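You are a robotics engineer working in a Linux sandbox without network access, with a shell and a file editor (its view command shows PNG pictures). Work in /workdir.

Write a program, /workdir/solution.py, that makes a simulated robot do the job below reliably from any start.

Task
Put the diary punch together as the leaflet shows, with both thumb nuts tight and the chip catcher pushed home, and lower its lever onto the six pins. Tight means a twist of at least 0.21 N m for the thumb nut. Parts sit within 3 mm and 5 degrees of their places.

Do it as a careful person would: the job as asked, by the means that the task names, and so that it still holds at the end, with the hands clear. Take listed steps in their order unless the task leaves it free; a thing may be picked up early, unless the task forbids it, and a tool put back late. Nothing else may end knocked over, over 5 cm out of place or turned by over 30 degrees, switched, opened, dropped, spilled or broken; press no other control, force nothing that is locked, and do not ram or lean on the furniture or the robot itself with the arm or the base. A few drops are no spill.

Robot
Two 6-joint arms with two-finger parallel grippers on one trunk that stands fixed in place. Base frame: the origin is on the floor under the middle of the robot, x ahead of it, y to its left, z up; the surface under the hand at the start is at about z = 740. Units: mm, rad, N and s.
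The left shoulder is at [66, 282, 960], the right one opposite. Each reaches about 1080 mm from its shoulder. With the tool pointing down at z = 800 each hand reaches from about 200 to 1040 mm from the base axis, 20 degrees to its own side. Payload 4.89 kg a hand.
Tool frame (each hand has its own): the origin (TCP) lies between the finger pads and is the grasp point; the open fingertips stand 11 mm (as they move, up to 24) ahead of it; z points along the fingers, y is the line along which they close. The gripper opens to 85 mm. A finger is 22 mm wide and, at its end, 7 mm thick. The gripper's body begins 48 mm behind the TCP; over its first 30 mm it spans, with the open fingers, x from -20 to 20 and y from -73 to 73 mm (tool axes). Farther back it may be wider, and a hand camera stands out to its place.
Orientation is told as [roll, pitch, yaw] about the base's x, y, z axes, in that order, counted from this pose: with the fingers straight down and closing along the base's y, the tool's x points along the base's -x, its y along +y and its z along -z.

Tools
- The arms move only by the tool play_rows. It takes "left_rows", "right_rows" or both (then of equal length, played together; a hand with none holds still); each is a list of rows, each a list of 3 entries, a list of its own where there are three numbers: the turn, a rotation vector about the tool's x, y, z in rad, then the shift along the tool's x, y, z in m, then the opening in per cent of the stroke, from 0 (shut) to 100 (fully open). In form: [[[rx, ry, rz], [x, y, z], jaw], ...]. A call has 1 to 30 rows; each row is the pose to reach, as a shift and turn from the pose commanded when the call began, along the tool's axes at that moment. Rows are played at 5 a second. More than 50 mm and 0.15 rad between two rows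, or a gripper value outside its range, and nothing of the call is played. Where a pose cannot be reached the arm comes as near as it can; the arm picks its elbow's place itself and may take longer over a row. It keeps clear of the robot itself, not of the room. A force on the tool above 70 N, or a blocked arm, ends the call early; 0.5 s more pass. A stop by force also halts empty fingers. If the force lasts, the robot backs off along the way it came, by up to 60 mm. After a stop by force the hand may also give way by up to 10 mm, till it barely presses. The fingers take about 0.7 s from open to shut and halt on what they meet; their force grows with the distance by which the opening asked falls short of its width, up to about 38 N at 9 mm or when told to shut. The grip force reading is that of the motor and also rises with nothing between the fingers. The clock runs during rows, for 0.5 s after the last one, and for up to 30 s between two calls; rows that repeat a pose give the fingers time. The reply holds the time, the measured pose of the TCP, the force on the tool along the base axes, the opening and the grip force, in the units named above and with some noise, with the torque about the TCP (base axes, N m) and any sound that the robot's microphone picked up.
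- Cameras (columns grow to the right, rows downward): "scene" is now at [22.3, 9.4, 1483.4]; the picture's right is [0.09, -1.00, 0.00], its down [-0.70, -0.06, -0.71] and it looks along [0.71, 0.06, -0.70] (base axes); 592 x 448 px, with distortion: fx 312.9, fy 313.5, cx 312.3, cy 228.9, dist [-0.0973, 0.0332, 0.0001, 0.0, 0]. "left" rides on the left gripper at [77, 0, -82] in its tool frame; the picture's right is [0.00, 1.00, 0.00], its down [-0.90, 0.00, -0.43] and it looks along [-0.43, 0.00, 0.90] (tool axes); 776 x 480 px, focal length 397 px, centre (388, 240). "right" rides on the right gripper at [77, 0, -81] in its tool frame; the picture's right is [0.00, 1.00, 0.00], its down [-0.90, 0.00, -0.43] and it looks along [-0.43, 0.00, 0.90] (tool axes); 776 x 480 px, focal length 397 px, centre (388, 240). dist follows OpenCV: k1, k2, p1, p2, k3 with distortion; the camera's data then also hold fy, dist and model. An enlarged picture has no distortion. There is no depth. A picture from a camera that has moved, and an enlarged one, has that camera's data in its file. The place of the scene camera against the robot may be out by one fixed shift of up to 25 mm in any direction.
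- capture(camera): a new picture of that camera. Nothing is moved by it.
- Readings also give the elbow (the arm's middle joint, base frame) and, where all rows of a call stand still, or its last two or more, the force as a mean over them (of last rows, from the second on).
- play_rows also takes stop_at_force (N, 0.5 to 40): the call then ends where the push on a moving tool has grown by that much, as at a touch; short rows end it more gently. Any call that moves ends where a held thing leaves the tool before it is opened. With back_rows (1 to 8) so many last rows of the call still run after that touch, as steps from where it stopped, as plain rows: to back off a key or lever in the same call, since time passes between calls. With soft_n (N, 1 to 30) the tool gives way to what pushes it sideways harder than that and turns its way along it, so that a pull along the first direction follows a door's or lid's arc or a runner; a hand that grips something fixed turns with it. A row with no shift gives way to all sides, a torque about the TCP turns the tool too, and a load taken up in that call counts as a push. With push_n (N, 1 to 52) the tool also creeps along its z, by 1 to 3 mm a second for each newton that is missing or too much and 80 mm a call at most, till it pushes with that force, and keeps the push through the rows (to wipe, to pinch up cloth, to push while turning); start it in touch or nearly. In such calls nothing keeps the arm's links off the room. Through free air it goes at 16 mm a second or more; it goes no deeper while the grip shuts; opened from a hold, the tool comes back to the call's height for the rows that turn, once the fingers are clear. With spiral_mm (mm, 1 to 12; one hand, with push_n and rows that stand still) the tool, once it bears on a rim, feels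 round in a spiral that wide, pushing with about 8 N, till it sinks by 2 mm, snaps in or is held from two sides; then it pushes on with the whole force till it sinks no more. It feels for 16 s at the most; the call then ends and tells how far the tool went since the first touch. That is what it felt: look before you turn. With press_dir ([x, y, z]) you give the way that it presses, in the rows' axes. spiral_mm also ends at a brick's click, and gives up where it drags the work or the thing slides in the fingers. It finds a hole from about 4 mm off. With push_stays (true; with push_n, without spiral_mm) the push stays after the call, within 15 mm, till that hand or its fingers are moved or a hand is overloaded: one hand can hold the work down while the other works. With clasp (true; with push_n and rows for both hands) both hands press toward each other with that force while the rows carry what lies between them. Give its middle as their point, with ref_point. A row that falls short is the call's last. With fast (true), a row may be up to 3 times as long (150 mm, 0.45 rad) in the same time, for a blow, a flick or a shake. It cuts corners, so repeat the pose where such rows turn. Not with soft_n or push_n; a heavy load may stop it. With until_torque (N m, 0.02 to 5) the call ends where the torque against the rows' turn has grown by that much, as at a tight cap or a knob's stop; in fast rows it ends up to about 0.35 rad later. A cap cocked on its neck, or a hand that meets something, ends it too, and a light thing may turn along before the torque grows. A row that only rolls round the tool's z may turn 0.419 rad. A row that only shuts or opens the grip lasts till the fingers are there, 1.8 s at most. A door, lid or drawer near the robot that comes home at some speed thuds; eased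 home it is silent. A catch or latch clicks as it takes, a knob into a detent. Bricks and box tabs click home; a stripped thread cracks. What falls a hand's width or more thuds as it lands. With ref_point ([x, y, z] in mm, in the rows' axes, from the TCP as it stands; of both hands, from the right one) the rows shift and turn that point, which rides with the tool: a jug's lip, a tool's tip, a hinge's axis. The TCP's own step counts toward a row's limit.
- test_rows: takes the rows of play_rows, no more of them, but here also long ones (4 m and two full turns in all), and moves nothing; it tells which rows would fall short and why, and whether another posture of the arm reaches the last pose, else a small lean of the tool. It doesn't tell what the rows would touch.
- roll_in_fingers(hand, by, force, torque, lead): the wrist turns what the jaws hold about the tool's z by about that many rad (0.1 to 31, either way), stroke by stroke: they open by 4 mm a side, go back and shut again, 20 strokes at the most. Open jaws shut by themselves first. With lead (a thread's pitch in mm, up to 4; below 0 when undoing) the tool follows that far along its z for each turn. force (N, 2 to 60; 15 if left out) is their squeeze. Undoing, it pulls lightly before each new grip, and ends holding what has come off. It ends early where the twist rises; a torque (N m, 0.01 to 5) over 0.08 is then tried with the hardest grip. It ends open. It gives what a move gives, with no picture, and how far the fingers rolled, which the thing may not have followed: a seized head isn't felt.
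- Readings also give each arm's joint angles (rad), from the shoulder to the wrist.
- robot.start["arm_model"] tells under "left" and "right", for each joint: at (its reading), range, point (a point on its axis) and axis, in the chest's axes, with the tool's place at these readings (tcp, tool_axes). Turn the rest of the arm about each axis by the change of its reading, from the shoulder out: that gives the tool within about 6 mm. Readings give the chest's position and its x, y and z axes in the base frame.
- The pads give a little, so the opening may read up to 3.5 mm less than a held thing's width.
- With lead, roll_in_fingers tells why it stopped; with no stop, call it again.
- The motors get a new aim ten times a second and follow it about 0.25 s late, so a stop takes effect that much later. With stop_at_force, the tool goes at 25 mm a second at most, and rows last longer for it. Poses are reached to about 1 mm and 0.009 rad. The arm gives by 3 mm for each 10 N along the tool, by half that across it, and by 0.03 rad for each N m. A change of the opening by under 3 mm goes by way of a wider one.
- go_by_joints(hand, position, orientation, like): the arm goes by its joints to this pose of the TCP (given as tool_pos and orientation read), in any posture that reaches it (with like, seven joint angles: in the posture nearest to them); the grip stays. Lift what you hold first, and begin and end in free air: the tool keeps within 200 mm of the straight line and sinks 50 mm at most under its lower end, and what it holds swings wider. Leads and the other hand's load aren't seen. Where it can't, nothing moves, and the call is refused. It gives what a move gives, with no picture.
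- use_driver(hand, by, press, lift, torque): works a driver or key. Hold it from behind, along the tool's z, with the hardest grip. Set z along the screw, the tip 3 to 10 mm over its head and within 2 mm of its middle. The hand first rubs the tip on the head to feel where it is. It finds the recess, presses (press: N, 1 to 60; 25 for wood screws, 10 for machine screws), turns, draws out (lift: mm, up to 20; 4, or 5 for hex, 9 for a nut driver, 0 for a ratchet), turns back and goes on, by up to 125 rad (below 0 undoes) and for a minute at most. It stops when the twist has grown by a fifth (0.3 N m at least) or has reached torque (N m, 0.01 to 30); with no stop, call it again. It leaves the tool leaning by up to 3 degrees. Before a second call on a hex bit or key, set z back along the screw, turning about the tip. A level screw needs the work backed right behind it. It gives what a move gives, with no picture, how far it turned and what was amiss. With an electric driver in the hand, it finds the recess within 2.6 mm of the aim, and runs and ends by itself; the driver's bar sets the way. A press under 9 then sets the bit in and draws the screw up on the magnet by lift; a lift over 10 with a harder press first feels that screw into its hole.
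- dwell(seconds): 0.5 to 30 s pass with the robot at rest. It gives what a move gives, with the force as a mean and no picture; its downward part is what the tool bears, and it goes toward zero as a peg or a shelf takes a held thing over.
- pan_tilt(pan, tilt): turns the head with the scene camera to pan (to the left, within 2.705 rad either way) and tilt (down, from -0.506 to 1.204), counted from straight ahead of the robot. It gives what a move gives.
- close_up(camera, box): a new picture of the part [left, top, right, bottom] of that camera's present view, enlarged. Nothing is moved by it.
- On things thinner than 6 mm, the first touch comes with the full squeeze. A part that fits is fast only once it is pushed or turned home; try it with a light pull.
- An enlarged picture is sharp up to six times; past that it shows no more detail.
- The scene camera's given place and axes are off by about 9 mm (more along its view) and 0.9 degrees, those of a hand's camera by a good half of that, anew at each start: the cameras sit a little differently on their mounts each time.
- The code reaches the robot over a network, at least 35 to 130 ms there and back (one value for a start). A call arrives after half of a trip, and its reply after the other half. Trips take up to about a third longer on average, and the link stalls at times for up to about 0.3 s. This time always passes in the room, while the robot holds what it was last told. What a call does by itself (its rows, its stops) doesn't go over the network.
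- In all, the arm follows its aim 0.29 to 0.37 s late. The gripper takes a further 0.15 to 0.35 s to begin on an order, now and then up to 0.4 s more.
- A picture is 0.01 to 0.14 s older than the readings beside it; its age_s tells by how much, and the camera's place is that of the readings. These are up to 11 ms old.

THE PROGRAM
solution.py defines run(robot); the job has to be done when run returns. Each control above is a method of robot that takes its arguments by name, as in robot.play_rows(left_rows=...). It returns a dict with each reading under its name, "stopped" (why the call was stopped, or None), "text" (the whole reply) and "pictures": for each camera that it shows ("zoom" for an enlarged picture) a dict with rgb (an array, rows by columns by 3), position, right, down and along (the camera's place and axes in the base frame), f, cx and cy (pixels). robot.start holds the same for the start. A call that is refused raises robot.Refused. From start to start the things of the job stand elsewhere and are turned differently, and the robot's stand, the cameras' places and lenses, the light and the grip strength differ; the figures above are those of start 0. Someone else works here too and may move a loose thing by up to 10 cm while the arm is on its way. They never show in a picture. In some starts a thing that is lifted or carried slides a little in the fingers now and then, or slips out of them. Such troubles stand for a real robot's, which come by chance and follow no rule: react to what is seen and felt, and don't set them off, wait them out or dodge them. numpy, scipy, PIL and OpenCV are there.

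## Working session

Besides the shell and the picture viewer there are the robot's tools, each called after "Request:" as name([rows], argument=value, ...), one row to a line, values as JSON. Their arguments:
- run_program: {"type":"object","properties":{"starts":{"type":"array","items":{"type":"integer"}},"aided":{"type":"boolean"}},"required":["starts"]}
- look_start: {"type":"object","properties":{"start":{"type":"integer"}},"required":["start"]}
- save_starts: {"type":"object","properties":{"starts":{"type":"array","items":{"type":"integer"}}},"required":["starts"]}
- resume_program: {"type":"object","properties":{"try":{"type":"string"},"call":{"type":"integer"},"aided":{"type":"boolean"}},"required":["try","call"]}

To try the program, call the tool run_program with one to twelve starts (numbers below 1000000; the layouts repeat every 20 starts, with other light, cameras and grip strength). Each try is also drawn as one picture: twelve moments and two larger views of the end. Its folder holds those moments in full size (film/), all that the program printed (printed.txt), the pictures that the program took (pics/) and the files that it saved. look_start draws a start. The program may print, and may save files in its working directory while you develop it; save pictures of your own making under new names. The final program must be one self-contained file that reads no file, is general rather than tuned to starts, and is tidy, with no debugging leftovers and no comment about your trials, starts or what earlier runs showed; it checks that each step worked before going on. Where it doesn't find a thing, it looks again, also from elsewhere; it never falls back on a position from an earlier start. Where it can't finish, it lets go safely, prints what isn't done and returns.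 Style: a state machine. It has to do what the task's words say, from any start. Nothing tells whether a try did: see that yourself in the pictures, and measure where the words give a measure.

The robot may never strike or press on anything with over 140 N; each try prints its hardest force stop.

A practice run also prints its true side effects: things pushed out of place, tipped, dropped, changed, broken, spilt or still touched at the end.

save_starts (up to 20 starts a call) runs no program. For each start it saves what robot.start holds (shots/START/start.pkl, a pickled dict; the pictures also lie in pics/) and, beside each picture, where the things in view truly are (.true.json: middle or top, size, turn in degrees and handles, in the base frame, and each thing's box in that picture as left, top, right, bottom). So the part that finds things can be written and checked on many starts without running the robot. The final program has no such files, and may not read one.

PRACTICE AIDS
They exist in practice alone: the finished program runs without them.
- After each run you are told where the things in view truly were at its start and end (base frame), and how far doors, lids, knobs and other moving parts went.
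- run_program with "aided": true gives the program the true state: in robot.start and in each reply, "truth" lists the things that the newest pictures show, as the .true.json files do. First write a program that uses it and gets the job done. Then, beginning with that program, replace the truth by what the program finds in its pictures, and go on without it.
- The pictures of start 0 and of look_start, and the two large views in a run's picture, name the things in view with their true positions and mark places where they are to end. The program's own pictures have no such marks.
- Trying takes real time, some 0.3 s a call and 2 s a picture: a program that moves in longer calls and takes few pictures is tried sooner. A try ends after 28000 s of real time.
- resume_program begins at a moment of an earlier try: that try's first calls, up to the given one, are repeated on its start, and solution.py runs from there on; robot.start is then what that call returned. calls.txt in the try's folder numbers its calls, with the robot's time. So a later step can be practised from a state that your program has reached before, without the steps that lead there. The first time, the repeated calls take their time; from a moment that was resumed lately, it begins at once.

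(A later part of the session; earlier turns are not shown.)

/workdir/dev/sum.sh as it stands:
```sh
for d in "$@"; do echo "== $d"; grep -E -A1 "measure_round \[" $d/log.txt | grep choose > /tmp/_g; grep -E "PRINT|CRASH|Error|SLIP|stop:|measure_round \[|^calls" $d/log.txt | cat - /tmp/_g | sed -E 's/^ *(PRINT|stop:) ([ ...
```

Request:
run_program(starts=[0,6,9,12,15], aided=true)

```text
start 0: the program ran to its end; ended at 636 s after 254 calls; force stops 0; side effects: none; picture: runs/026_start0/film.png
truly, at the start (base frame, mm): chip catcher middle [644.0, 289.0, 750.0], turned -89.0 degrees; die plate middle [890.0, 290.0, 756.0], turned -90.0 degrees; pin guide middle [807.0, 318.0, 750.0], turned -93.0 degrees; punch pin middle [810.0, -130.0, 768.0], turned -90.0 degrees; punch pin middle [810.0, -170.0, 768.0], turned -90.0 degrees; punch pin middle [810.0, -210.0, 768.0], turned -90.0 degrees; punch pin middle [860.0, -130.0, 768.0], turned -90.0 degrees; punch pin middle [860.0, -170.0, 768.0], turned -90.0 degrees; punch pin middle [860.0, -210.0, 768.0], turned -90.0 degrees; thumb nut middle [725.0, -141.0, 749.0], turned -58.0 degrees; thumb nut middle [635.0, -128.0, 749.0], turned -127.0 degrees
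truly, at the end (base frame, mm): chip catcher middle [796.0, 50.0, 756.0], turned -90.0 degrees; die plate middle [815.0, 49.0, 780.0], turned -90.0 degrees; pin guide middle [814.0, 49.0, 795.0], turned -90.0 degrees; punch pin middle [810.0, -130.0, 768.0], turned -90.0 degrees; punch pin middle [810.0, -172.0, 769.0], turned -90.0 degrees; punch pin middle [810.0, -210.0, 768.0], turned -90.0 degrees; punch pin middle [860.0, -130.0, 768.0], turned -90.0 degrees; punch pin middle [860.0, -170.0, 768.0], turned -90.0 degrees; punch pin middle [860.0, -210.0, 768.0], turned -90.0 degrees; thumb nut middle [762.0, -63.0, 752.0], turned -59.0 degrees; thumb nut middle [815.0, -28.0, 814.0], turned -159.0 degrees
truly, parts that move: diary punch lever turns from 0 (shut) to 125 (open) degrees: 125 at the start, 125 to 125 on the way, 125 at the end

start 6: the program ran to its end; ended at 1117 s after 480 calls; force stops 0; side effects: none; picture: runs/026_start6/film.png
truly, at the start (base frame, mm): chip catcher middle [649.0, 267.0, 750.0], turned -110.0 degrees; die plate middle [890.0, 290.0, 756.0], turned -90.0 degrees; pin guide middle [788.0, 288.0, 750.0], turned -97.0 degrees; punch pin middle [810.0, -130.0, 768.0], turned -90.0 degrees; punch pin middle [810.0, -170.0, 768.0], turned -90.0 degrees; punch pin middle [810.0, -210.0, 768.0], turned -90.0 degrees; punch pin middle [860.0, -130.0, 768.0], turned -90.0 degrees; punch pin middle [860.0, -170.0, 768.0], turned -90.0 degrees; punch pin middle [860.0, -210.0, 768.0], turned -90.0 degrees; thumb nut middle [643.0, -83.0, 749.0], turned -129.0 degrees; thumb nut middle [613.0, -175.0, 749.0], turned -60.0 degrees; diary punch lever middle [940.0, 50.0, 927.0], turned to 125.0 degrees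 (shut 0.0, open 125.0)
truly, at the end (base frame, mm): chip catcher middle [796.0, 49.0, 756.0], turned -90.0 degrees; die plate middle [816.0, 49.0, 780.0], turned -90.0 degrees; pin guide middle [814.0, 50.0, 795.0], turned -90.0 degrees; punch pin middle [815.0, 97.0, 812.0], turned -90.0 degrees; punch pin middle [814.0, 79.0, 812.0], turned -107.0 degrees; punch pin middle [814.0, 60.0, 812.0], turned -88.0 degrees; punch pin middle [815.0, 3.0, 812.0], turned 43.0 degrees; punch pin middle [814.0, 21.0, 812.0], turned -99.0 degrees; punch pin middle [815.0, 41.0, 812.0], turned -82.0 degrees; thumb nut middle [815.0, -28.0, 814.0], turned -145.0 degrees; thumb nut middle [815.0, 128.0, 814.0], turned 87.0 degrees
truly, parts that move: diary punch lever turns from 0 (shut) to 125 (open) degrees: 125 at the start, -0 to 125 on the way, -0 at the end

start 9: the program ran to its end; ended at 990 s after 492 calls; force stops 0; side effects: none; picture: runs/026_start9/film.png
truly, at the start (base frame, mm): chip catcher middle [699.0, 251.0, 750.0], turned -86.0 degrees; die plate middle [890.0, 290.0, 756.0], turned -90.0 degrees; pin guide middle [815.0, 317.0, 750.0], turned -97.0 degrees; punch pin middle [810.0, -130.0, 768.0], turned -90.0 degrees; punch pin middle [810.0, -170.0, 768.0], turned -90.0 degrees; punch pin middle [810.0, -210.0, 768.0], turned -90.0 degrees; punch pin middle [860.0, -130.0, 768.0], turned -90.0 degrees; punch pin middle [860.0, -170.0, 768.0], turned -90.0 degrees; punch pin middle [860.0, -210.0, 768.0], turned -90.0 degrees; thumb nut middle [634.0, -5.0, 749.0], turned -83.0 degrees; thumb nut middle [739.0, -261.0, 749.0], turned -59.0 degrees
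truly, at the end (base frame, mm): chip catcher middle [795.0, 50.0, 756.0], turned -90.0 degrees; die plate middle [815.0, 50.0, 780.0], turned -90.0 degrees; pin guide middle [815.0, 50.0, 795.0], turned -90.0 degrees; punch pin middle [815.0, 97.0, 812.0], turned -90.0 degrees; punch pin middle [815.0, 78.0, 812.0], turned -90.0 degrees; punch pin middle [814.0, 59.0, 812.0], turned -90.0 degrees; punch pin middle [815.0, 21.0, 812.0], turned -168.0 degrees; punch pin middle [815.0, 2.0, 812.0], turned -94.0 degrees; punch pin middle [815.0, 40.0, 812.0], turned -90.0 degrees; thumb nut middle [815.0, 128.0, 814.0], turned 165.0 degrees; thumb nut middle [815.0, -28.0, 814.0], turned -87.0 degrees
truly, parts that move: diary punch lever turns from 0 (shut) to 125 (open) degrees: 125 at the start, -0 to 125 on the way, -0 at the end

start 12: the program ran to its end; ended at 1216 s after 546 calls; force stops 0; side effects: none; picture: runs/026_start12/film.png
truly, at the start (base frame, mm): chip catcher middle [682.0, 266.0, 750.0], turned -69.0 degrees; die plate middle [890.0, 290.0, 756.0], turned -90.0 degrees; pin guide middle [804.0, 332.0, 750.0], turned -79.0 degrees; punch pin middle [810.0, -130.0, 768.0], turned -90.0 degrees; punch pin middle [810.0, -170.0, 768.0], turned -90.0 degrees; punch pin middle [810.0, -210.0, 768.0], turned -90.0 degrees; punch pin middle [860.0, -130.0, 768.0], turned -90.0 degrees; punch pin middle [860.0, -170.0, 768.0], turned -90.0 degrees; punch pin middle [860.0, -210.0, 768.0], turned -90.0 degrees; thumb nut middle [770.0, -146.0, 749.0], turned -89.0 degrees; thumb nut middle [767.0, -214.0, 749.0], turned -127.0 degrees; diary punch lever middle [940.0, 50.0, 927.0], turned to 125.0 degrees (shut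 0.0, open 125.0)
truly, at the end (base frame, mm): chip catcher middle [796.0, 50.0, 756.0], turned -90.0 degrees; die plate middle [815.0, 50.0, 780.0], turned -90.0 degrees; pin guide middle [815.0, 50.0, 795.0], turned -90.0 degrees; punch pin middle [815.0, 98.0, 812.0], turned -89.0 degrees; punch pin middle [815.0, 79.0, 812.0], turned -90.0 degrees; punch pin middle [815.0, 60.0, 812.0], turned -84.0 degrees; punch pin middle [815.0, 3.0, 812.0], turned -84.0 degrees; punch pin middle [815.0, 22.0, 812.0], turned 172.0 degrees; punch pin middle [816.0, 41.0, 812.0], turned -89.0 degrees; thumb nut middle [815.0, 128.0, 814.0], turned -108.0 degrees; thumb nut middle [815.0, -28.0, 814.0], turned -154.0 degrees
truly, parts that move: diary punch lever turns from 0 (shut) to 125 (open) degrees: 125 at the start, -0 to 125 on the way, -0 at the end

start 15: the program ran to its end; ended at 1002 s after 446 calls; force stops 0; side effects: none; picture: runs/026_start15/film.png
truly, at the start (base frame, mm): chip catcher middle [661.0, 275.0, 750.0], turned -105.0 degrees; die plate middle [890.0, 290.0, 756.0], turned -90.0 degrees; pin guide middle [786.0, 311.0, 750.0], turned -81.0 degrees; punch pin middle [810.0, -130.0, 768.0], turned -90.0 degrees; punch pin middle [810.0, -170.0, 768.0], turned -90.0 degrees; punch pin middle [810.0, -210.0, 768.0], turned -90.0 degrees; punch pin middle [860.0, -130.0, 768.0], turned -90.0 degrees; punch pin middle [860.0, -170.0, 768.0], turned -90.0 degrees; punch pin middle [860.0, -210.0, 768.0], turned -90.0 degrees; thumb nut middle [631.0, -61.0, 749.0], turned -80.0 degrees; thumb nut middle [677.0, -143.0, 749.0], turned -78.0 degrees; diary punch lever middle [940.0, 50.0, 927.0], turned to 125.0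 degrees (shut 0.0, open 125.0)
truly, at the end (base frame, mm): chip catcher middle [796.0, 49.0, 756.0], turned -90.0 degrees; die plate middle [816.0, 49.0, 780.0], turned -90.0 degrees; pin guide middle [815.0, 50.0, 795.0], turned -90.0 degrees; punch pin middle [815.0, 97.0, 812.0], turned -90.0 degrees; punch pin middle [814.0, 79.0, 812.0], turned -88.0 degrees; punch pin middle [815.0, 60.0, 812.0], turned -96.0 degrees; punch pin middle [815.0, 3.0, 812.0], turned -10.0 degrees; punch pin middle [815.0, 21.0, 812.0], turned -110.0 degrees; punch pin middle [815.0, 41.0, 812.0], turned -90.0 degrees; thumb nut middle [815.0, 128.0, 814.0], turned 178.0 degrees; thumb nut middle [815.0, -28.0, 814.0], turned -103.0 degrees
truly, parts that move: diary punch lever turns from 0 (shut) to 125 (open) degrees: 125 at the start, -0 to 125 on the way, -0 at the end
```

```bash
cd /workdir && ls runs | tail -20 && ls data && wc -l src/*.py && sh dev/sum.sh runs/026_start0
```

```text
022_start3
022_start4
022_start5
023_start0
023_start1
023_start2
024_start10
024_start6
024_start7
024_start8
024_start9
025_start0
025_start1
025_start6
025_start9
026_start0
026_start12
026_start15
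026_start6
026_start9
015_start2
015_start3
015_start4
015_start5
018_start10
018_start11
018_start12
018_start13
018_start14
018_start15
018_start6
018_start7
018_start8
018_start9
020_start16
020_start17
021_start23
021_start26
022_start0
022_start1
022_start2
022_start3
022_start4
022_start5
023_start0
023_start1
023_start2
024_start10
024_start6
024_start7
024_start8
024_start9
025_start0
025_start1
025_start6
025_start9
  149 src/a_head.py
  153 src/b_arm.py
   86 src/c_view.py
  353 src/d_sight.py
  191 src/e_parts.py
  340 src/f_bench.py
  261 src/g_job.py
 1533 total
== runs/026_start0
calls 254 cpu 128.480860876
180.3 PRINT dropped on purpose.
353.4 grasp right yaw -2.73 2.25 w 27.0 cost 0.0 reach 295 153
353.4 meas (([762.3, -63.1, 752.2]), [-0.03, 0.31, -0.95]) 
386.3 PRINT the fingers met something on the way to the thumb nut.
386.3 stop:  5 (right hand): the arm was blocked (forearm on something outside)
408.8 grasp right yaw 2.37 2.25 w 27.0 cost 0.0 reach 233 153
408.8 meas (([762.4, -63.2, 751.7]), [-0.07, 0.3, -0.95]) 
436.4 PRINT the fingers met something on the way to the thumb nut.
457.9 grasp right yaw 1.73 2.25 w 27.0 cost 0.0 reach 59 153
457.9 meas (([762.2, -63.1, 752.1]), [-0.05, 0.32, -0.95]) 
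481.0 PRINT the fingers met something on the way to the thumb nut.
500.8 grasp right yaw -1.25 2.25 w 27.0 cost 0.0 reach 106 153
500.8 meas (([762.5, -63.3, 751.4]), [-0.08, 0.25, -0.96]) 
530.7 PRINT the fingers met something on the way to the thumb nut.
550.5 grasp right yaw -2.67 2.25 w 27.0 cost 0.0 reach 288 153
550.5 meas (([762.4, -63.2, 752. ]), [-0.05, 0.31, -0.95]) 
580.1 PRINT the fingers met something on the way to the thumb nut.
580.1 stop:  6 (right hand): the arm was blocked (forearm on something outside)
601.7 grasp right yaw 2.31 2.25 w 27.0 cost 0.0 reach 226 153
601.7 meas (([762.3, -63.3, 752. ]), [-0.05, 0.31, -0.95]) 
626.3 PRINT the fingers met something on the way to the thumb nut.
636.1 PRINT Not done: set the thumb nuts on the studs; tighten the thumb nuts; put the pins in; look the punch
```

```bash
cd /workdir && cat src/a_head.py src/b_arm.py src/c_view.py
```

```text
"""Puts the six-hole diary punch together as its leaflet shows.

Order: chip catcher, die plate, pin guide, two thumb nuts, six pins, lever.
Lengths are in mm, angles in rad, forces in N. Poses are 4 x 4 matrices in the
base frame. The punch's own frame lies on the table midway between its studs,
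with x towards the lever's hinge and y along the row of holes.
"""
from collections import defaultdict
from contextlib import suppress
from copy import copy
from dataclasses import dataclass, replace
from enum import Enum
from itertools import product

import cv2
import numpy as np
from scipy import fft, ndimage
from scipy.spatial.transform import Rotation

TABLE_Z = 740.0                 # rough; measured once the punch is in view

# The punch, in its own frame.
PLATE_TOP = 6.0
BLOCK_TOP = 36.0
TUNNEL_MOUTH = -45.0
STUD_Y = 78.0
STUD_TOP = 73.0
PIN_HOLES_Y = 19.0 * np.arange(-2.5, 3.0)
HINGE = np.array([65.0, 0.0, 102.0])
LEVER_OPEN = np.radians(125)
HANDLE_RADIUS = 168.0

# The parts. Each has its origin in the middle of its underside.
DIE_THICK = 9.0
DIE_REST = 12.0
GUIDE_THICK = 20.0
GUIDE_TOP = BLOCK_TOP + DIE_THICK + GUIDE_THICK
CATCHER_HOME = -8.0
NUT_HEIGHT = 18.0
NUT_WIDTH = 27.0
NUT_OPENING = 37.0
PIN_LENGTH = 47.0
PIN_HEAD = 12.0
PIN_IN_RACK = 5.0
RACK_TOP = 19.0
RACK_MARGIN = 21.0              # from the outer pins to its edge
PIN_SEAT = GUIDE_TOP - 16.5
UPRIGHT = 0.96                  # the least cosine of the lean of a part that stands

# Twists on a thumb nut, in N m. It is tight from 0.21 on.
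SNUG = 0.12
TIGHT_ENOUGH = 0.30
TIGHTEN_TO = 0.45

# The gripper and its camera.
STROKE = 85.0
PINCH = 19.0                    # ahead of the TCP: where the pads hold a part
CAMERA_AT = np.array([77.0, 0.0, -82.0])
CLEAR_SIGHT = np.array([-0.36, 0.0, 0.93])      # a line of sight that passes the fingers
MOUNT_SPREAD = (4, 4, 7, 0.012, 0.012, 0.012)
CARRY_HEIGHT = 170.0            # of the TCP over the table

SHADE_NOISE = 3.0               # the pictures' grain

SETBACKS_A_STEP = 6
SETBACKS_IN_ALL = 30

X, Y, Z = np.eye(3)
FLIP = np.diag([-1.0, 1.0, -1.0, 1.0])     # a tool that points straight down
MIRROR = np.diag([1.0, -1.0, 1.0, 1.0])


class Setback(Exception):
    """A step went wrong in a way that another attempt may mend."""


# --------------------------------------------------------------------------
# Poses
# --------------------------------------------------------------------------

def turn(vector):
    return Rotation.from_rotvec(vector).as_matrix()


def turn_vector(matrix):
    return Rotation.from_matrix(matrix).as_rotvec()


def pose(position=(0, 0, 0), axes=None):
    result = np.eye(4)
    result[:3, 3] = position
    if axes is not None:
        result[:3, :3] = axes
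    return result


def nudge(change):
    return pose(change[:3], turn(change[3:]))


def change_of(frame):
    return np.concatenate([frame[:3, 3], turn_vector(frame[:3, :3])])


def upright(position, yaw):
    return pose(position, turn(Z * yaw))


def tool_axes(pitch=0.0, yaw=0.0, roll=0.0):
    """Axes of a tool that is turned from pointing straight down."""
    return Rotation.from_euler('xyz', [roll, pitch, yaw]).as_matrix() @ FLIP[:3, :3]


def inverse(frame):
    return np.linalg.inv(frame)


def place(frame, points):
    return np.asarray(points, float) @ frame[:3, :3].T + frame[:3, 3]


def shifted(frame, shift):
    return pose(frame[:3, 3] + shift, frame[:3, :3])


def heading(frame):
    return np.arctan2(frame[1, 0], frame[0, 0])


def tool_yaw(tool):
    return heading(tool @ FLIP)


def unit(vectors):
    vectors = np.asarray(vectors, float)
    return vectors / np.maximum(np.linalg.norm(vectors, axis=-1, keepdims=True), 1e-9)


def gap(a, b):
    """Distance and angle between two poses."""
    return (np.linalg.norm(a[:3, 3] - b[:3, 3]),
            np.linalg.norm(turn_vector(a[:3, :3].T @ b[:3, :3])))


def blend(a, b, share):
    swing = turn_vector(a[:3, :3].T @ b[:3, :3])
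    return pose(a[:3, 3] + share * (b[:3, 3] - a[:3, 3]), a[:3, :3] @ turn(share * swing))


# --------------------------------------------------------------------------
# Arms
# --------------------------------------------------------------------------

class Arm:
    """One arm. Rows count from the commanded pose, so that pose is tracked as `aim`."""

    def __init__(self, robot, name):
        self.robot = robot
        self.name = name
        self.side = 1 if name == 'left' else -1
        self.read(robot.start)
        self.lens = robot.start['pictures'][name]
        self.mount = inverse(self.tool) @ given_pose(self.lens)
        self.opening = min(self.width, STROKE)
        self.take_aim_from_reading()
        self.measure_links(robot.start)

    def read(self, reply):
        roll, pitch, yaw = reply[self.name + '_orientation']
        self.tool = pose(reply[self.name + '_tool_pos'], tool_axes(pitch, yaw, roll))
        self.force = np.array(reply[self.name + '_force'])
        self.moment = np.array(reply[self.name + '_moment'])
        self.width = reply[self.name + '_width']
        self.squeeze = reply[self.name + '_grasp_force']

    def take_aim_from_reading(self):
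        self.aim = self.tool.copy()
        self.readings = 1

    def measure_links(self, start):
        model = start['arm_model'][self.name]
        chest = pose(start['chest position'], np.array(start['chest axes']).T)
        joints = place(chest, model['point'])
        across = unit(chest[:3, :3] @ model['axis'][1])
        tcp = place(chest, model['tcp'])
        along = chest[:3, :3] @ model['tool_axes'][2]

        def in_plane(vector):
            return np.linalg.norm(vector - across * (vector @ across))

        self.shoulder = joints[0]
        self.span = in_plane(joints[3] - joints[1]) + in_plane(joints[4] - joints[3])
        self.hand_length = (tcp - joints[5]) @ along
        wrist = tcp - self.hand_length * along
        self.wrist_length = np.linalg.norm(wrist - joints[5])
        self.wrist_offset = (wrist - joints[0]) @ across

    def spare_reach(self, tool):
        """How far the elbow is from being stretched out with the tool at this pose."""
        wrist = tool[:3, 3] - self.hand_length * tool[:3, 2] - self.shoulder
        distance = max(np.hypot(wrist[0], wrist[1]), 2 * abs(self.wrist_offset))
        bearing = np.arctan2(wrist[1], wrist[0]) - np.arcsin(self.wrist_offset / distance)
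        across = turn(Z * bearing) @ Y
        forearm_end = (wrist - self.wrist_offset * across
                       + self.wrist_length * unit(np.cross(across, tool[:3, 2])))
        return self.span - np.linalg.norm(forearm_end)

    def within_reach(self, tool):
        """This pose, drawn towards the shoulder if the elbow would be stretched out."""
        inward = unit((self.shoulder - tool[:3, 3]) * (1, 1, 0))
        return shifted(tool, inward * np.clip(18 - self.spare_reach(tool), 0, 80))

    def play(self, poses, **options):
        """Plays one call. Returns why it was stopped, or None."""
        start, back = self.aim, inverse(self.aim)
        rows = []
        for target in poses:
            step = back @ target
            rows.append([turn_vector(step[:3, :3]).tolist(), (step[:3, 3] / 1000).tolist(),
                         float(100 * self.opening / STROKE)])
        reply = self.robot.play_rows(**{self.name + '_rows': rows}, **options)
        self.read(reply)
        stopped = reply['stopped']
        if stopped and "row's line" in stopped:
            self.aim = min((blend(a, b, share) for a, b in zip([start] + poses, poses)
                            for share in np.linspace(0, 1, 11)),
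                           key=lambda on_line: np.dot(gap(on_line, self.tool), (1, 100)))
        elif stopped or 'push_n' in options:
            self.take_aim_from_reading()
        else:
            self.aim = poses[-1]
        if stopped and 'left the tool' in stopped:
            raise Setback('the part slipped out of the fingers')
        if stopped and not options:
            raise Setback('the %s arm was stopped: %s' % (self.name, stopped))
        return stopped

    def rows_to(self, targets, step, swing):
        poses, last = [], self.aim
        for target in targets:
            distance, angle = gap(last, target)
            count = int(np.ceil(max(distance / step, angle / swing, 1e-3)))
            poses += [blend(last, target, (k + 1) / count) for k in range(count)]
            last = target
        return poses

    def move(self, *targets, step=35.0, swing=0.13, rest=2, free=True):
        """Moves through the poses in straight lines. `free`: the tool ends touching nothing."""
        poses = self.rows_to(targets, step, swing) + [targets[-1]] * rest
        for first in range(0, len(poses), 30):
            self.play(poses[first:first + 30])
        if free and rest >= 2:
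            distance, angle = gap(self.aim, self.tool)
            if distance > 12 or angle > 0.08:
                self.take_aim_from_reading()
                raise Setback('the %s arm fell short of a pose' % self.name)
            self.readings += 1
            self.aim = blend(self.aim, self.tool, max(0.15, 1 / self.readings))

    def settle(self, target, point=(0, 0, 0), within=0.4):
        """Nudges the tool until a point that rides with it stands over its target."""
        for _ in range(4):
            miss = place(target, point) - place(self.tool, point)
            twist = turn_vector(target[:3, :3] @ self.tool[:3, :3].T)
            if np.hypot(miss[0], miss[1]) < within and abs(twist[2]) < 0.005:
                return
            nudged = pose(self.aim[:3, 3], turn(0.6 * twist) @ self.aim[:3, :3])
            nudged = shifted(nudged, place(self.aim, point) + 0.7 * miss - place(nudged, point))
            self.move(nudged, rest=1)

    def feel(self, shift, force, step=5.0):
        """Moves straight by `shift` till something pushes back. Tells whether it did."""
        poses = self.rows_to([shifted(self.aim, shift)], step, 0.1)
        return any(self.play(poses[first:first + 30], stop_at_force=force)
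                   for first in range(0, len(poses), 30))

    def search_hole(self, force, radius):
        """Feels round in a spiral, pressing straight down."""
        down = self.aim[:3, :3].T @ -Z
        self.play([self.aim] * 2, push_n=force, spiral_mm=radius, press_dir=down.tolist())

    def grip(self, opening):
        self.opening = opening
        self.play([self.aim] * 2)

    def dwell(self, seconds):
        self.read(self.robot.dwell(seconds=seconds))

    def look(self, around=None):
        """A picture from the hand's camera; enlarged to just show the points `around`."""
        if around is None:
            return View(self.robot.capture(camera=self.name)['pictures'][self.name], self)
        rows, columns = self.lens['rgb'].shape[:2]
        seen = place(inverse(self.tool @ self.mount), around)
        pixels = seen[:, :2] / seen[:, 2:] * self.lens['f'] + (self.lens['cx'], self.lens['cy'])
        low, high = pixels.min(0), pixels.max(0)
        size = np.array([columns, rows]) * np.clip(max((high - low) / (columns, rows)), 0.2, 1)
        corner = np.clip((low + high - size) / 2, 0, (columns, rows) - size)
        box = [int(value) for value in (*corner, *(corner + size))]
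        return View(self.robot.close_up(camera=self.name, box=box)['pictures']['zoom'], self)


# --------------------------------------------------------------------------
# Pictures
# --------------------------------------------------------------------------

def given_pose(picture):
    axes = np.array([picture['right'], picture['down'], picture['along']]).T
    return pose(picture['position'], Rotation.from_matrix(axes).as_matrix())


def box_corners(xs, ys, zs):
    return np.array(list(product(xs, ys, zs)), float)


def fingertip(width):
    """How far ahead of the TCP the fingers end at this opening."""
    return np.sqrt(57.0 ** 2 - (width / 2 - 5) ** 2) - 32.5


def gripper_solids(width):
    """Convex pieces of the gripper at this opening, in the tool's frame."""
    half, tip = width / 2, fingertip(width)
    solids = []
    for side in (1, -1):
        root = box_corners((-12, 12), (side * half, side * (half + 14)), (tip - 38,))
        end = box_corners((-11, 11), (side * half, side * (half + 8)), (tip,))
        joint = box_corners((-20, 20), (side * (half + 2), side * (half + 32)), (tip - 52, tip - 38))
        body = box_corners((-20, 20), (side * 6, side * 73), (-60,))
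        solids += [np.vstack([root, end]), np.vstack([joint, body])]
    return solids


class View:
    """A picture with its camera. A hand's camera is placed by that hand's tool."""

    def __init__(self, picture, arm=None):
        self.rgb = cv2.GaussianBlur(picture['rgb'].astype(np.float32), (0, 0), 0.6)
        self.focal = np.array([picture['f'], picture.get('fy', picture['f'])])
        self.centre = np.array([picture['cx'], picture['cy']]) - 0.5
        self.radial = tuple(picture.get('dist', (0, 0)))[:2]
        self.clear = np.ones(self.rgb.shape[:2], np.uint8)
        self.believed = arm.tool @ arm.mount if arm else given_pose(picture)
        self.camera = self.believed
        if arm:
            for solid in gripper_solids(arm.width):
                self.cover(place(arm.tool, solid))

    @property
    def eye(self):
        return self.camera[:3, 3]

    def pixels(self, points):
        seen = (np.asarray(points, float) - self.eye) @ self.camera[:3, :3]
        flat = seen[..., :2] / np.maximum(seen[..., 2:], 1.0)
        if any(self.radial):
            square = np.minimum((flat ** 2).sum(-1, keepdims=True), 4.0)
            flat = flat * (1 + self.radial[0] * square + self.radial[1] * square ** 2)
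        return flat * self.focal + self.centre

    def scale(self, point):
        """Pixels to the mm at this point."""
        return self.focal[0] / max((point - self.eye) @ self.camera[:3, 2], 1.0)

    def cover(self, solid):
        """Leaves out of account what lies behind this convex solid."""
        corners = np.clip(self.pixels(solid), -2e4, 2e4)
        cv2.fillConvexPoly(self.clear, cv2.convexHull(np.round(corners).astype(np.int32)), 0)

    def without(self, solids):
        view = copy(self)
        view.clear = self.clear.copy()
        for solid in solids:
            view.cover(solid)
        return view

    @staticmethod
    def sample(image, pixels, method=cv2.INTER_LINEAR):
        pixels = np.clip(pixels, -1e4, 1e4).astype(np.float32)
        return cv2.remap(image, pixels[..., 0], pixels[..., 1], method)

    def shows(self, pixels):
        return self.sample(self.clear, pixels, cv2.INTER_NEAREST) > 0

    def colours(self, points):
        return self.sample(self.rgb, self.pixels(points)[None])[0]
```

```bash
cd /workdir && cat src/d_sight.py
```

```text
# --------------------------------------------------------------------------
# What the things look like
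# --------------------------------------------------------------------------

def bevelled(xs, ys, zs, bevel):
    spans = np.array([xs, ys, zs], float)
    return np.vstack([box_corners(*(spans + np.outer(1 - axis, (bevel, -bevel)))) for axis in np.eye(3)])


def cylinder(radius, zs, at=(0, 0), corners=20):
    angles = np.linspace(0, 2 * np.pi, corners, endpoint=False)
    return np.array([(at[0] + radius * np.cos(angle), at[1] + radius * np.sin(angle), z)
                     for z in zs for angle in angles])


def any_colour(colours):
    return colours / 2


def any_hue(colours):
    return 100 * np.diff(np.log(colours + 15))


def blueness(colours):
    return colours[..., 2] - colours[..., 1]


def redness(colours):
    return colours[..., 0] - colours[..., 1]


def yellowness(colours):
    return 100 * np.log((colours[..., 1] + 15) / (colours[..., 2] + 15))


def darkness(colours):
    return -80 * np.log(colours.mean(-1) + 15)


def lightness(colours):
    return -darkness(colours)


def blackness(colours):
    """High for black, and low for any colour, even where it lies in deep shadow."""
    red, green, blue = np.moveaxis(colours, -1, 0)
    hue = (np.minimum(red, blue) - green) / (colours.mean(-1) + 15)
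    return 0.6 * colours.min(-1) - 0.8 * colours.max(-1) + 100 * hue


@dataclass
class Thing:
    """A thing's looks.

    `outlines`: pairs of convex solids and a shade that is higher within their joint
    outline than outside it, or just differs if it is a vector. The first one is searched
    for from above, at the height `level`, within `margin` of it or else on the `face`.
    `least_support`: the share of each outline that a picture has to bear out.
    `tint`: a test of the face's colour, given against the picture's brightness.
    `least_shade`: from where on the first outline's shade tells it from the table.
    """
    name: str
    outlines: list
    least_support: tuple
    level: float = 0.0
    yaws: tuple = (0.0,)
    grain: float = 1.0
    margin: float = 0.0
    face: np.ndarray = None
    tint: callable = None
    least_shade: float = 0.0


def bar(name, thickness, bore, tint):
    holes = ([cylinder(bore, [thickness], (0, y)) for y in PIN_HOLES_Y]
             + [cylinder(bore + 1.2, [thickness], (0, y)) for y in (-STUD_Y, STUD_Y)])
    top = box_corners((-15, 15), (-92, 92), [thickness])
    face = box_corners((-11, -8, 8, 11), np.linspace(-87, 87, 13), [thickness])
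    return Thing(name, [(holes, darkness), ([top], any_colour)], (0.3, 0.6), level=thickness,
                 yaws=np.radians(np.arange(-90, 90, 2)), grain=1.25, face=face, tint=tint)


PUNCH_SOLIDS = [bevelled((-125.2, 100.2), (-100.2, 100.2), (-0.5, PLATE_TOP), 1),
                bevelled((TUNNEL_MOUTH, 80.2), (-96.2, 96.2), (0, BLOCK_TOP), 0.4),
                bevelled((52.2, 78), (20.4, 31.9), (0, 112.7), 2),
                bevelled((52.2, 78), (-31.9, -20.4), (0, 112.7), 2)]
PUNCH = Thing('punch', [
    (PUNCH_SOLIDS, blueness),
    ([box_corners((-7.6, 7.6), (-62, 62), [BLOCK_TOP])], darkness),
    ([cylinder(4.2, [6.5], (-112.3, y)) for y in (-88.2, 88.2)], redness)],
    (0.6, 0, 0), level=15, yaws=np.radians(np.arange(-42, 43, 3)), grain=4, margin=30)
TUNNEL_WALLS = [box_corners((TUNNEL_MOUTH - 1, 80), ys, zs) for ys, zs in (
    ((-96, 96), (29, BLOCK_TOP)), ((-96, -61), (PLATE_TOP, BLOCK_TOP)), ((61, 96), (PLATE_TOP, BLOCK_TOP)))]
LEVER = Thing('lever', [([cylinder(11, (140, 200)) @ turn(-Y * np.pi / 2).T], blackness)], (0.5,))
CATCHER = Thing('chip catcher', [
    ([bevelled((-33.2, 33.2), (-60.3, 60.3), (-0.5, 21.2), 2.8),
      bevelled((-55, -25), (-9, 9), (2, 19.5), 1.7)], redness)],
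    (0.55,), level=12, yaws=np.radians(np.arange(-180, 180, 5)), grain=2, margin=12)
DIE = bar('die plate', DIE_THICK, 2.8, lambda colour: colour.mean() < 1.1)
GUIDE = bar('pin guide', GUIDE_THICK, 3.15, lambda colour: colour.mean() >= 1.1)
NUT = Thing('thumb nut', [
    ([cylinder(13.6, (5, NUT_HEIGHT), corners=36)], blackness),
    ([cylinder(4.4, [NUT_HEIGHT])], darkness)],
    (0.5, 0.15), level=11, margin=9, face=cylinder(6.3, [NUT_HEIGHT]),
    tint=lambda colour: colour[1] < 1.4 * colour[2])
LYING_NUT = replace(NUT, least_support=(0.45, 0, 0), least_shade=-40, outlines=NUT.outlines + [
    ([cylinder(8.2, (0, 4.5))], yellowness)])
PIN = Thing('pin', [
    ([cylinder(5.4, (PIN_LENGTH - PIN_HEAD + 0.5, PIN_LENGTH - 0.4))], yellowness),
    ([cylinder(5.7, [PIN_LENGTH - 0.4])], any_colour)],
    (0.4, 0.6), level=PIN_LENGTH - PIN_HEAD / 2, grain=0.75, margin=6, face=cylinder(3, [PIN_LENGTH]),
    tint=lambda colour: colour[1] > 0.6 * colour[0] and colour[1] > 1.1 * colour[2])
PIN_SHAFT = [np.vstack([cylinder(1.6, [0]), cylinder(3, (2, 15))]), cylinder(4.8, (17, 35))]
HELD_PIN = replace(PIN, least_support=(0.22, 0.25, 0.2), outlines=[
    PIN.outlines[0], ([cylinder(5.5, [PIN_LENGTH - 0.2])], lightness), (PIN_SHAFT, any_colour)])
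LYING_PIN = replace(PIN, least_support=(0.4, 0.4), least_shade=55, outlines=[
    PIN.outlines[0], (PIN_SHAFT + PIN.outlines[0][0], any_hue)])


# --------------------------------------------------------------------------
# Finding and measuring them
# --------------------------------------------------------------------------

def top_view(view, middle, half, grain):
    """The picture laid out flat on a level square. Gives its points, colours and what is seen."""
    steps = np.arange(-half, half + grain, grain)
    points = middle + np.stack([*np.meshgrid(steps, steps), np.zeros((len(steps),) * 2)], -1)
    pixels = view.pixels(points)
    return points, view.sample(view.rgb, pixels), view.shows(pixels)


def stencil(solids, yaw, grain, size):
    mask = np.zeros((2 * size + 1,) * 2, np.uint8)
    for solid in solids:
        corners = (solid @ turn(Z * yaw).T)[:, :2] / grain + size
        cv2.fillConvexPoly(mask, cv2.convexHull(np.round(16 * corners).astype(np.int32)), 1, shift=4)
    return mask


def spot(view, thing, middle, half, most=4):
    """Rough poses of things like this one that stand on a level square, best first."""
    solids, shade = thing.outlines[0]
    points, colours, seen = top_view(view, middle + Z * thing.level, half, thing.grain)
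    if not seen.any():
        return []
    shades = shade(colours)
    shades = np.where(seen, shades - np.median(shades[seen]), 0).astype(np.float32)
    size = int((np.linalg.norm(np.vstack(solids)[:, :2], axis=1).max() + 10 + thing.margin) / thing.grain)

    padded = (fft.next_fast_len(len(shades) + size, real=True),) * 2
    plain, squared = fft.rfft2(shades, padded), fft.rfft2(shades ** 2, padded)

    def means(mask, *spectra):
        kernel = fft.rfft2(mask[::-1, ::-1].astype(np.float32) / int(mask.sum()), padded)
        kept = slice(size, size + len(shades))
        return [fft.irfft2(spectrum * kernel, padded)[kept, kept] for spectrum in spectra]

    best, best_yaw = np.zeros_like(shades), np.zeros_like(shades)
    for yaw in thing.yaws:
        inside = stencil(solids, yaw, thing.grain, size)
        if thing.margin:
            window = cv2.distanceTransform(1 - inside, cv2.DIST_L2, 3) * thing.grain < thing.margin
        else:
            window = stencil([thing.face], yaw, thing.grain, size)
        level, square = means(window, plain, squared)
        scatter = np.sqrt(np.maximum(square - level ** 2, 0) + SHADE_NOISE ** 2)
        balance = float(np.sqrt(inside.sum() / (window.sum() - inside.sum())))
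        likeness = (means(inside, plain)[0] - level) * balance / scatter
        best_yaw[likeness > best] = yaw
        best = np.maximum(best, likeness)
    found = []
    while len(found) < most and best.max() > 0.45:
        peak = np.unravel_index(best.argmax(), best.shape)
        found.append(upright(points[peak] - Z * thing.level, best_yaw[peak]))
        best[np.linalg.norm(points - points[peak], axis=-1) < 22] = 0
    return found


def trace(view, frame, solids):
    """Points of the solids on their joint outline in a picture, with its outward normals."""
    points, normals, borders = [], [], []
    for solid in solids:
        pixels = view.pixels(place(frame, solid))
        order = cv2.convexHull(pixels.astype(np.float32), returnPoints=False)[:, 0]
        corners, pixels = solid[order], pixels[order]
        sides = np.roll(pixels, -1, 0) - pixels
        outward = unit(sides[:, ::-1] * (1, -1))
        ends = np.concatenate([[0], np.cumsum(np.linalg.norm(sides, axis=1))])
        along = np.linspace(0, ends[-1], int(np.clip(ends[-1] / 3, 16, 300)), endpoint=False) + 0.01
        side = np.clip(np.searchsorted(ends, along) - 1, 0, len(sides) - 1)
        share = (along - ends[side]) / np.maximum(np.diff(ends)[side], 1e-6)
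        points.append(corners[side] + share[:, None] * (np.roll(corners, -1, 0) - corners)[side])
        normals.append(outward[side])
        borders.append((outward, (outward * pixels).sum(1)))
    points, normals = np.vstack(points), np.vstack(normals)
    outside = view.pixels(place(frame, points)) + 1.5 * normals
    free = view.shows(outside[None])[0]
    for outward, offsets in borders:
        free &= (outside @ outward.T > offsets).any(1)
    return points[free], normals[free]


def nearby_edges(view, pixels, normals, shade, reach):
    """Where the picture has an edge within `reach` pixels along each normal, and how strong."""
    step = max(reach / 12, 0.5)
    offsets = step * np.arange(-round(reach / step) - 3, round(reach / step) + 4)
    lines = pixels[:, None] + offsets[:, None] * normals[:, None]
    colours = view.sample(view.rgb, lines)
    drop = shade(colours[:, :-4]) - shade(colours[:, 4:])
    if drop.ndim > 2:
        drop = np.linalg.norm(drop, axis=-1)
    seen = view.shows(lines)
    drop, offsets = drop * (seen[:, :-4] & seen[:, 4:]), offsets[2:-2]
    peaks = (drop[:, 1:-1] >= drop[:, :-2]) & (drop[:, 1:-1] >= drop[:, 2:])
    merit = drop[:, 1:-1] * peaks * (1 - 0.5 * (offsets[1:-1] / offsets[-1]) ** 2)
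    rows, best = np.arange(len(drop)), merit.argmax(1) + 1
    before, peak, after = drop[rows, best - 1], drop[rows, best], drop[rows, best + 1]
    offset = offsets[best] + step * np.clip((after - before) / (2 * (2 * peak - before - after) + 1e-6), -1, 1)
    return pixels + offset[:, None] * normals, merit.max(1)


@dataclass
class Sighting:
    """A measured pose, with the share of each outline that the pictures bear out."""
    thing: Thing
    frame: np.ndarray
    support: list
    mount_error: np.ndarray = None

    def __bool__(self):
        return bool(np.all(np.greater_equal(self.support, self.thing.least_support)))


def measure(views, thing, guess, spread, reach, pivot=None, calibrate=False):
    """Fits a thing's outlines to the edges in the pictures.

    `spread`: how far off the guess may be along and about its own axes, or those of
    `pivot`. `reach`: how far from their places the edges are looked for. With
    `calibrate` the way that the camera sits on its mount is fitted too.
    """
    pivot = guess if pivot is None else pivot
    from_pivot = inverse(pivot) @ guess
    spread = np.concatenate([spread, MOUNT_SPREAD if calibrate else []])
    state = np.zeros(len(spread))

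    def frame_at(state):
        change = state * spread
        if calibrate:
            for view in views:
                view.camera = view.believed @ nudge(change[6:])
        return pivot @ nudge(change[:6]) @ from_pivot

    def misses(state):
        frame = frame_at(state)
        return np.concatenate([((view.pixels(place(frame, points)) - edges) * normals).sum(1) / scale
                               for view, scale, points, normals, edges in matches])

    for reach in np.geomspace(reach, 1.0, 5):
        frame, matches, strengths, owners = frame_at(state), [], [], []
        for view in views:
            scale = view.scale(place(frame, Z * thing.level))
            for number, (solids, shade) in enumerate(thing.outlines):
                points, normals = trace(view, frame, solids)
                if len(points):
                    edges, strength = nearby_edges(view, view.pixels(place(frame, points)), normals,
                                                   shade, max(reach * scale, 2.0))
                    matches.append((view, scale, points, normals, edges))
                    strengths.append(strength)
                    owners += [number] * len(points)
        if not matches:
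            return Sighting(thing, guess, [0.0] * len(thing.outlines))
        strengths, owners = np.concatenate(strengths), np.array(owners)
        for _ in range(3):
            miss = misses(state)
            slopes = np.array([misses(state + 1e-3 * axis) - miss for axis in np.eye(len(state))]) / 1e-3
            weights = np.clip(strengths / 12, 0, 1) ** 2 / (1 + (miss / (0.3 * reach)) ** 2) / reach ** 2
            state = state - np.linalg.solve((slopes * weights) @ slopes.T + np.eye(len(state)),
                                            (slopes * weights) @ miss + state)
    scales = np.concatenate([np.full(len(points), scale) for _, scale, points, _, _ in matches])
    borne_out = (np.abs(misses(state)) < 0.3 + 0.6 / scales) & (strengths > 5)
    support = [borne_out[owners == number].sum() / max((owners == number).sum(), 16)
               for number in range(len(thing.outlines))]
    return Sighting(thing, frame_at(state), support, nudge((state * spread)[6:]) if calibrate else None)


def best_sighting(views, thing, guesses, spread, reach, pivot=None):
    """The pose that the pictures bear out best, or None."""
    sightings = [measure(views, thing, guess, spread, reach, pivot) for guess in guesses]
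    best = max(filter(None, sightings), key=lambda sighting: sum(sighting.support), default=None)
    return best.frame if best else None


def resting_near(view, thing, guess):
    """The pose of a thing that rests near this guess and as high, or None."""
    return best_sighting([view], thing, [guess], (4, 4, 0.3, 0, 0, 0.08), 5, pose(guess[:3, 3]))


def has_tint(view, thing, frame):
    if thing.tint is None:
        return True
    brightness = np.median(view.rgb.mean(-1)[view.clear > 0])
    return thing.tint(np.median(view.colours(place(frame, thing.face)), 0) / brightness)


def all_standing(view, thing, middle, most):
    """The poses of all such things that the picture shows on a level round `middle`."""
    frames = [resting_near(view, thing, guess) for guess in spot(view, thing, middle, 260, most)]
    return [frame for frame in frames if frame is not None and has_tint(view, thing, frame)]


def patches(view, thing, point):
    """What has the shade of a round thing's widest piece and, as far off as `point`, its size."""
    solids, shade = thing.outlines[0]
    width = 2 * solids[0][:, 0].max() * view.scale(point)
    mask = ((shade(view.rgb) > thing.least_shade) & (view.clear > 0)).astype(np.uint8)
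    disc = cv2.getStructuringElement(cv2.MORPH_ELLIPSE, (2 * round(width / 9) + 1,) * 2)
    mask = ndimage.binary_fill_holes(cv2.morphologyEx(mask, cv2.MORPH_CLOSE, disc)).astype(np.uint8)
    _, labels, stats, middles = cv2.connectedComponentsWithStats(cv2.morphologyEx(mask, cv2.MORPH_OPEN, disc))
    extent = np.maximum(stats[:, cv2.CC_STAT_WIDTH], stats[:, cv2.CC_STAT_HEIGHT])
    fitting = (stats[:, cv2.CC_STAT_AREA] > 0.2 * width ** 2) & (extent < 2.8 * width)
    return fitting[labels].astype(np.float32), middles[fitting]


def round_things(view, thing, middle):
    """Where the lines of sight to what may be such round things meet the level of `middle`."""
    rays = [view.camera[:3, :3] @ (*((pixel - view.centre) / view.focal), 1)
            for pixel in patches(view, thing, middle)[1]]
    return [view.eye + ray * (middle[2] - view.eye[2]) / ray[2] for ray in rays if ray[2] < -0.5]


def tilted(thing, point, axis):
    """The pose of a round thing with its widest piece at this point, and its y downhill."""
    downhill = unit(axis * axis[2] - Z)
    return pose(point - thing.level * axis, np.array([np.cross(downhill, axis), downhill, axis]).T)


def round_pose(views, thing, near):
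    """The pose of a round thing over about this point of the table, however it lies, or None."""
    steps = np.arange(-40, 41, 1.5)
    points = near + box_corners(steps, steps, steps + 40).reshape(len(steps), -1, 3)
    votes = sum(view.sample(patches(view, thing, near)[0], view.pixels(points)) for view in views)
    votes = ndimage.gaussian_filter(votes.reshape((len(steps),) * 3) ** 3, thing.outlines[0][0][0][:, 0].max() / 2)
    point = points.reshape(-1, 3)[votes.argmax()]
    guesses = [tilted(thing, point, turn(Z * yaw) @ turn(Y * tilt) @ Z)
               for tilt in np.linspace(0.01, np.pi - 0.01, 9)
               for yaw in np.linspace(0, 2 * np.pi, int(28 * np.sin(tilt)) + 1, endpoint=False)]
    frame = best_sighting(views, thing, guesses, (2, 2, 3, 0.1, 0.1, 0.1), 4, pose(point))
    if frame is None:
        return None
    point = place(frame, Z * thing.level)
    if frame[2, 2] < UPRIGHT:
        return tilted(thing, point, frame[:3, 2])
    return best_sighting(views, thing, [pose(point - Z * thing.level)], (2, 2, 2, 0, 0, 0), 3)
```

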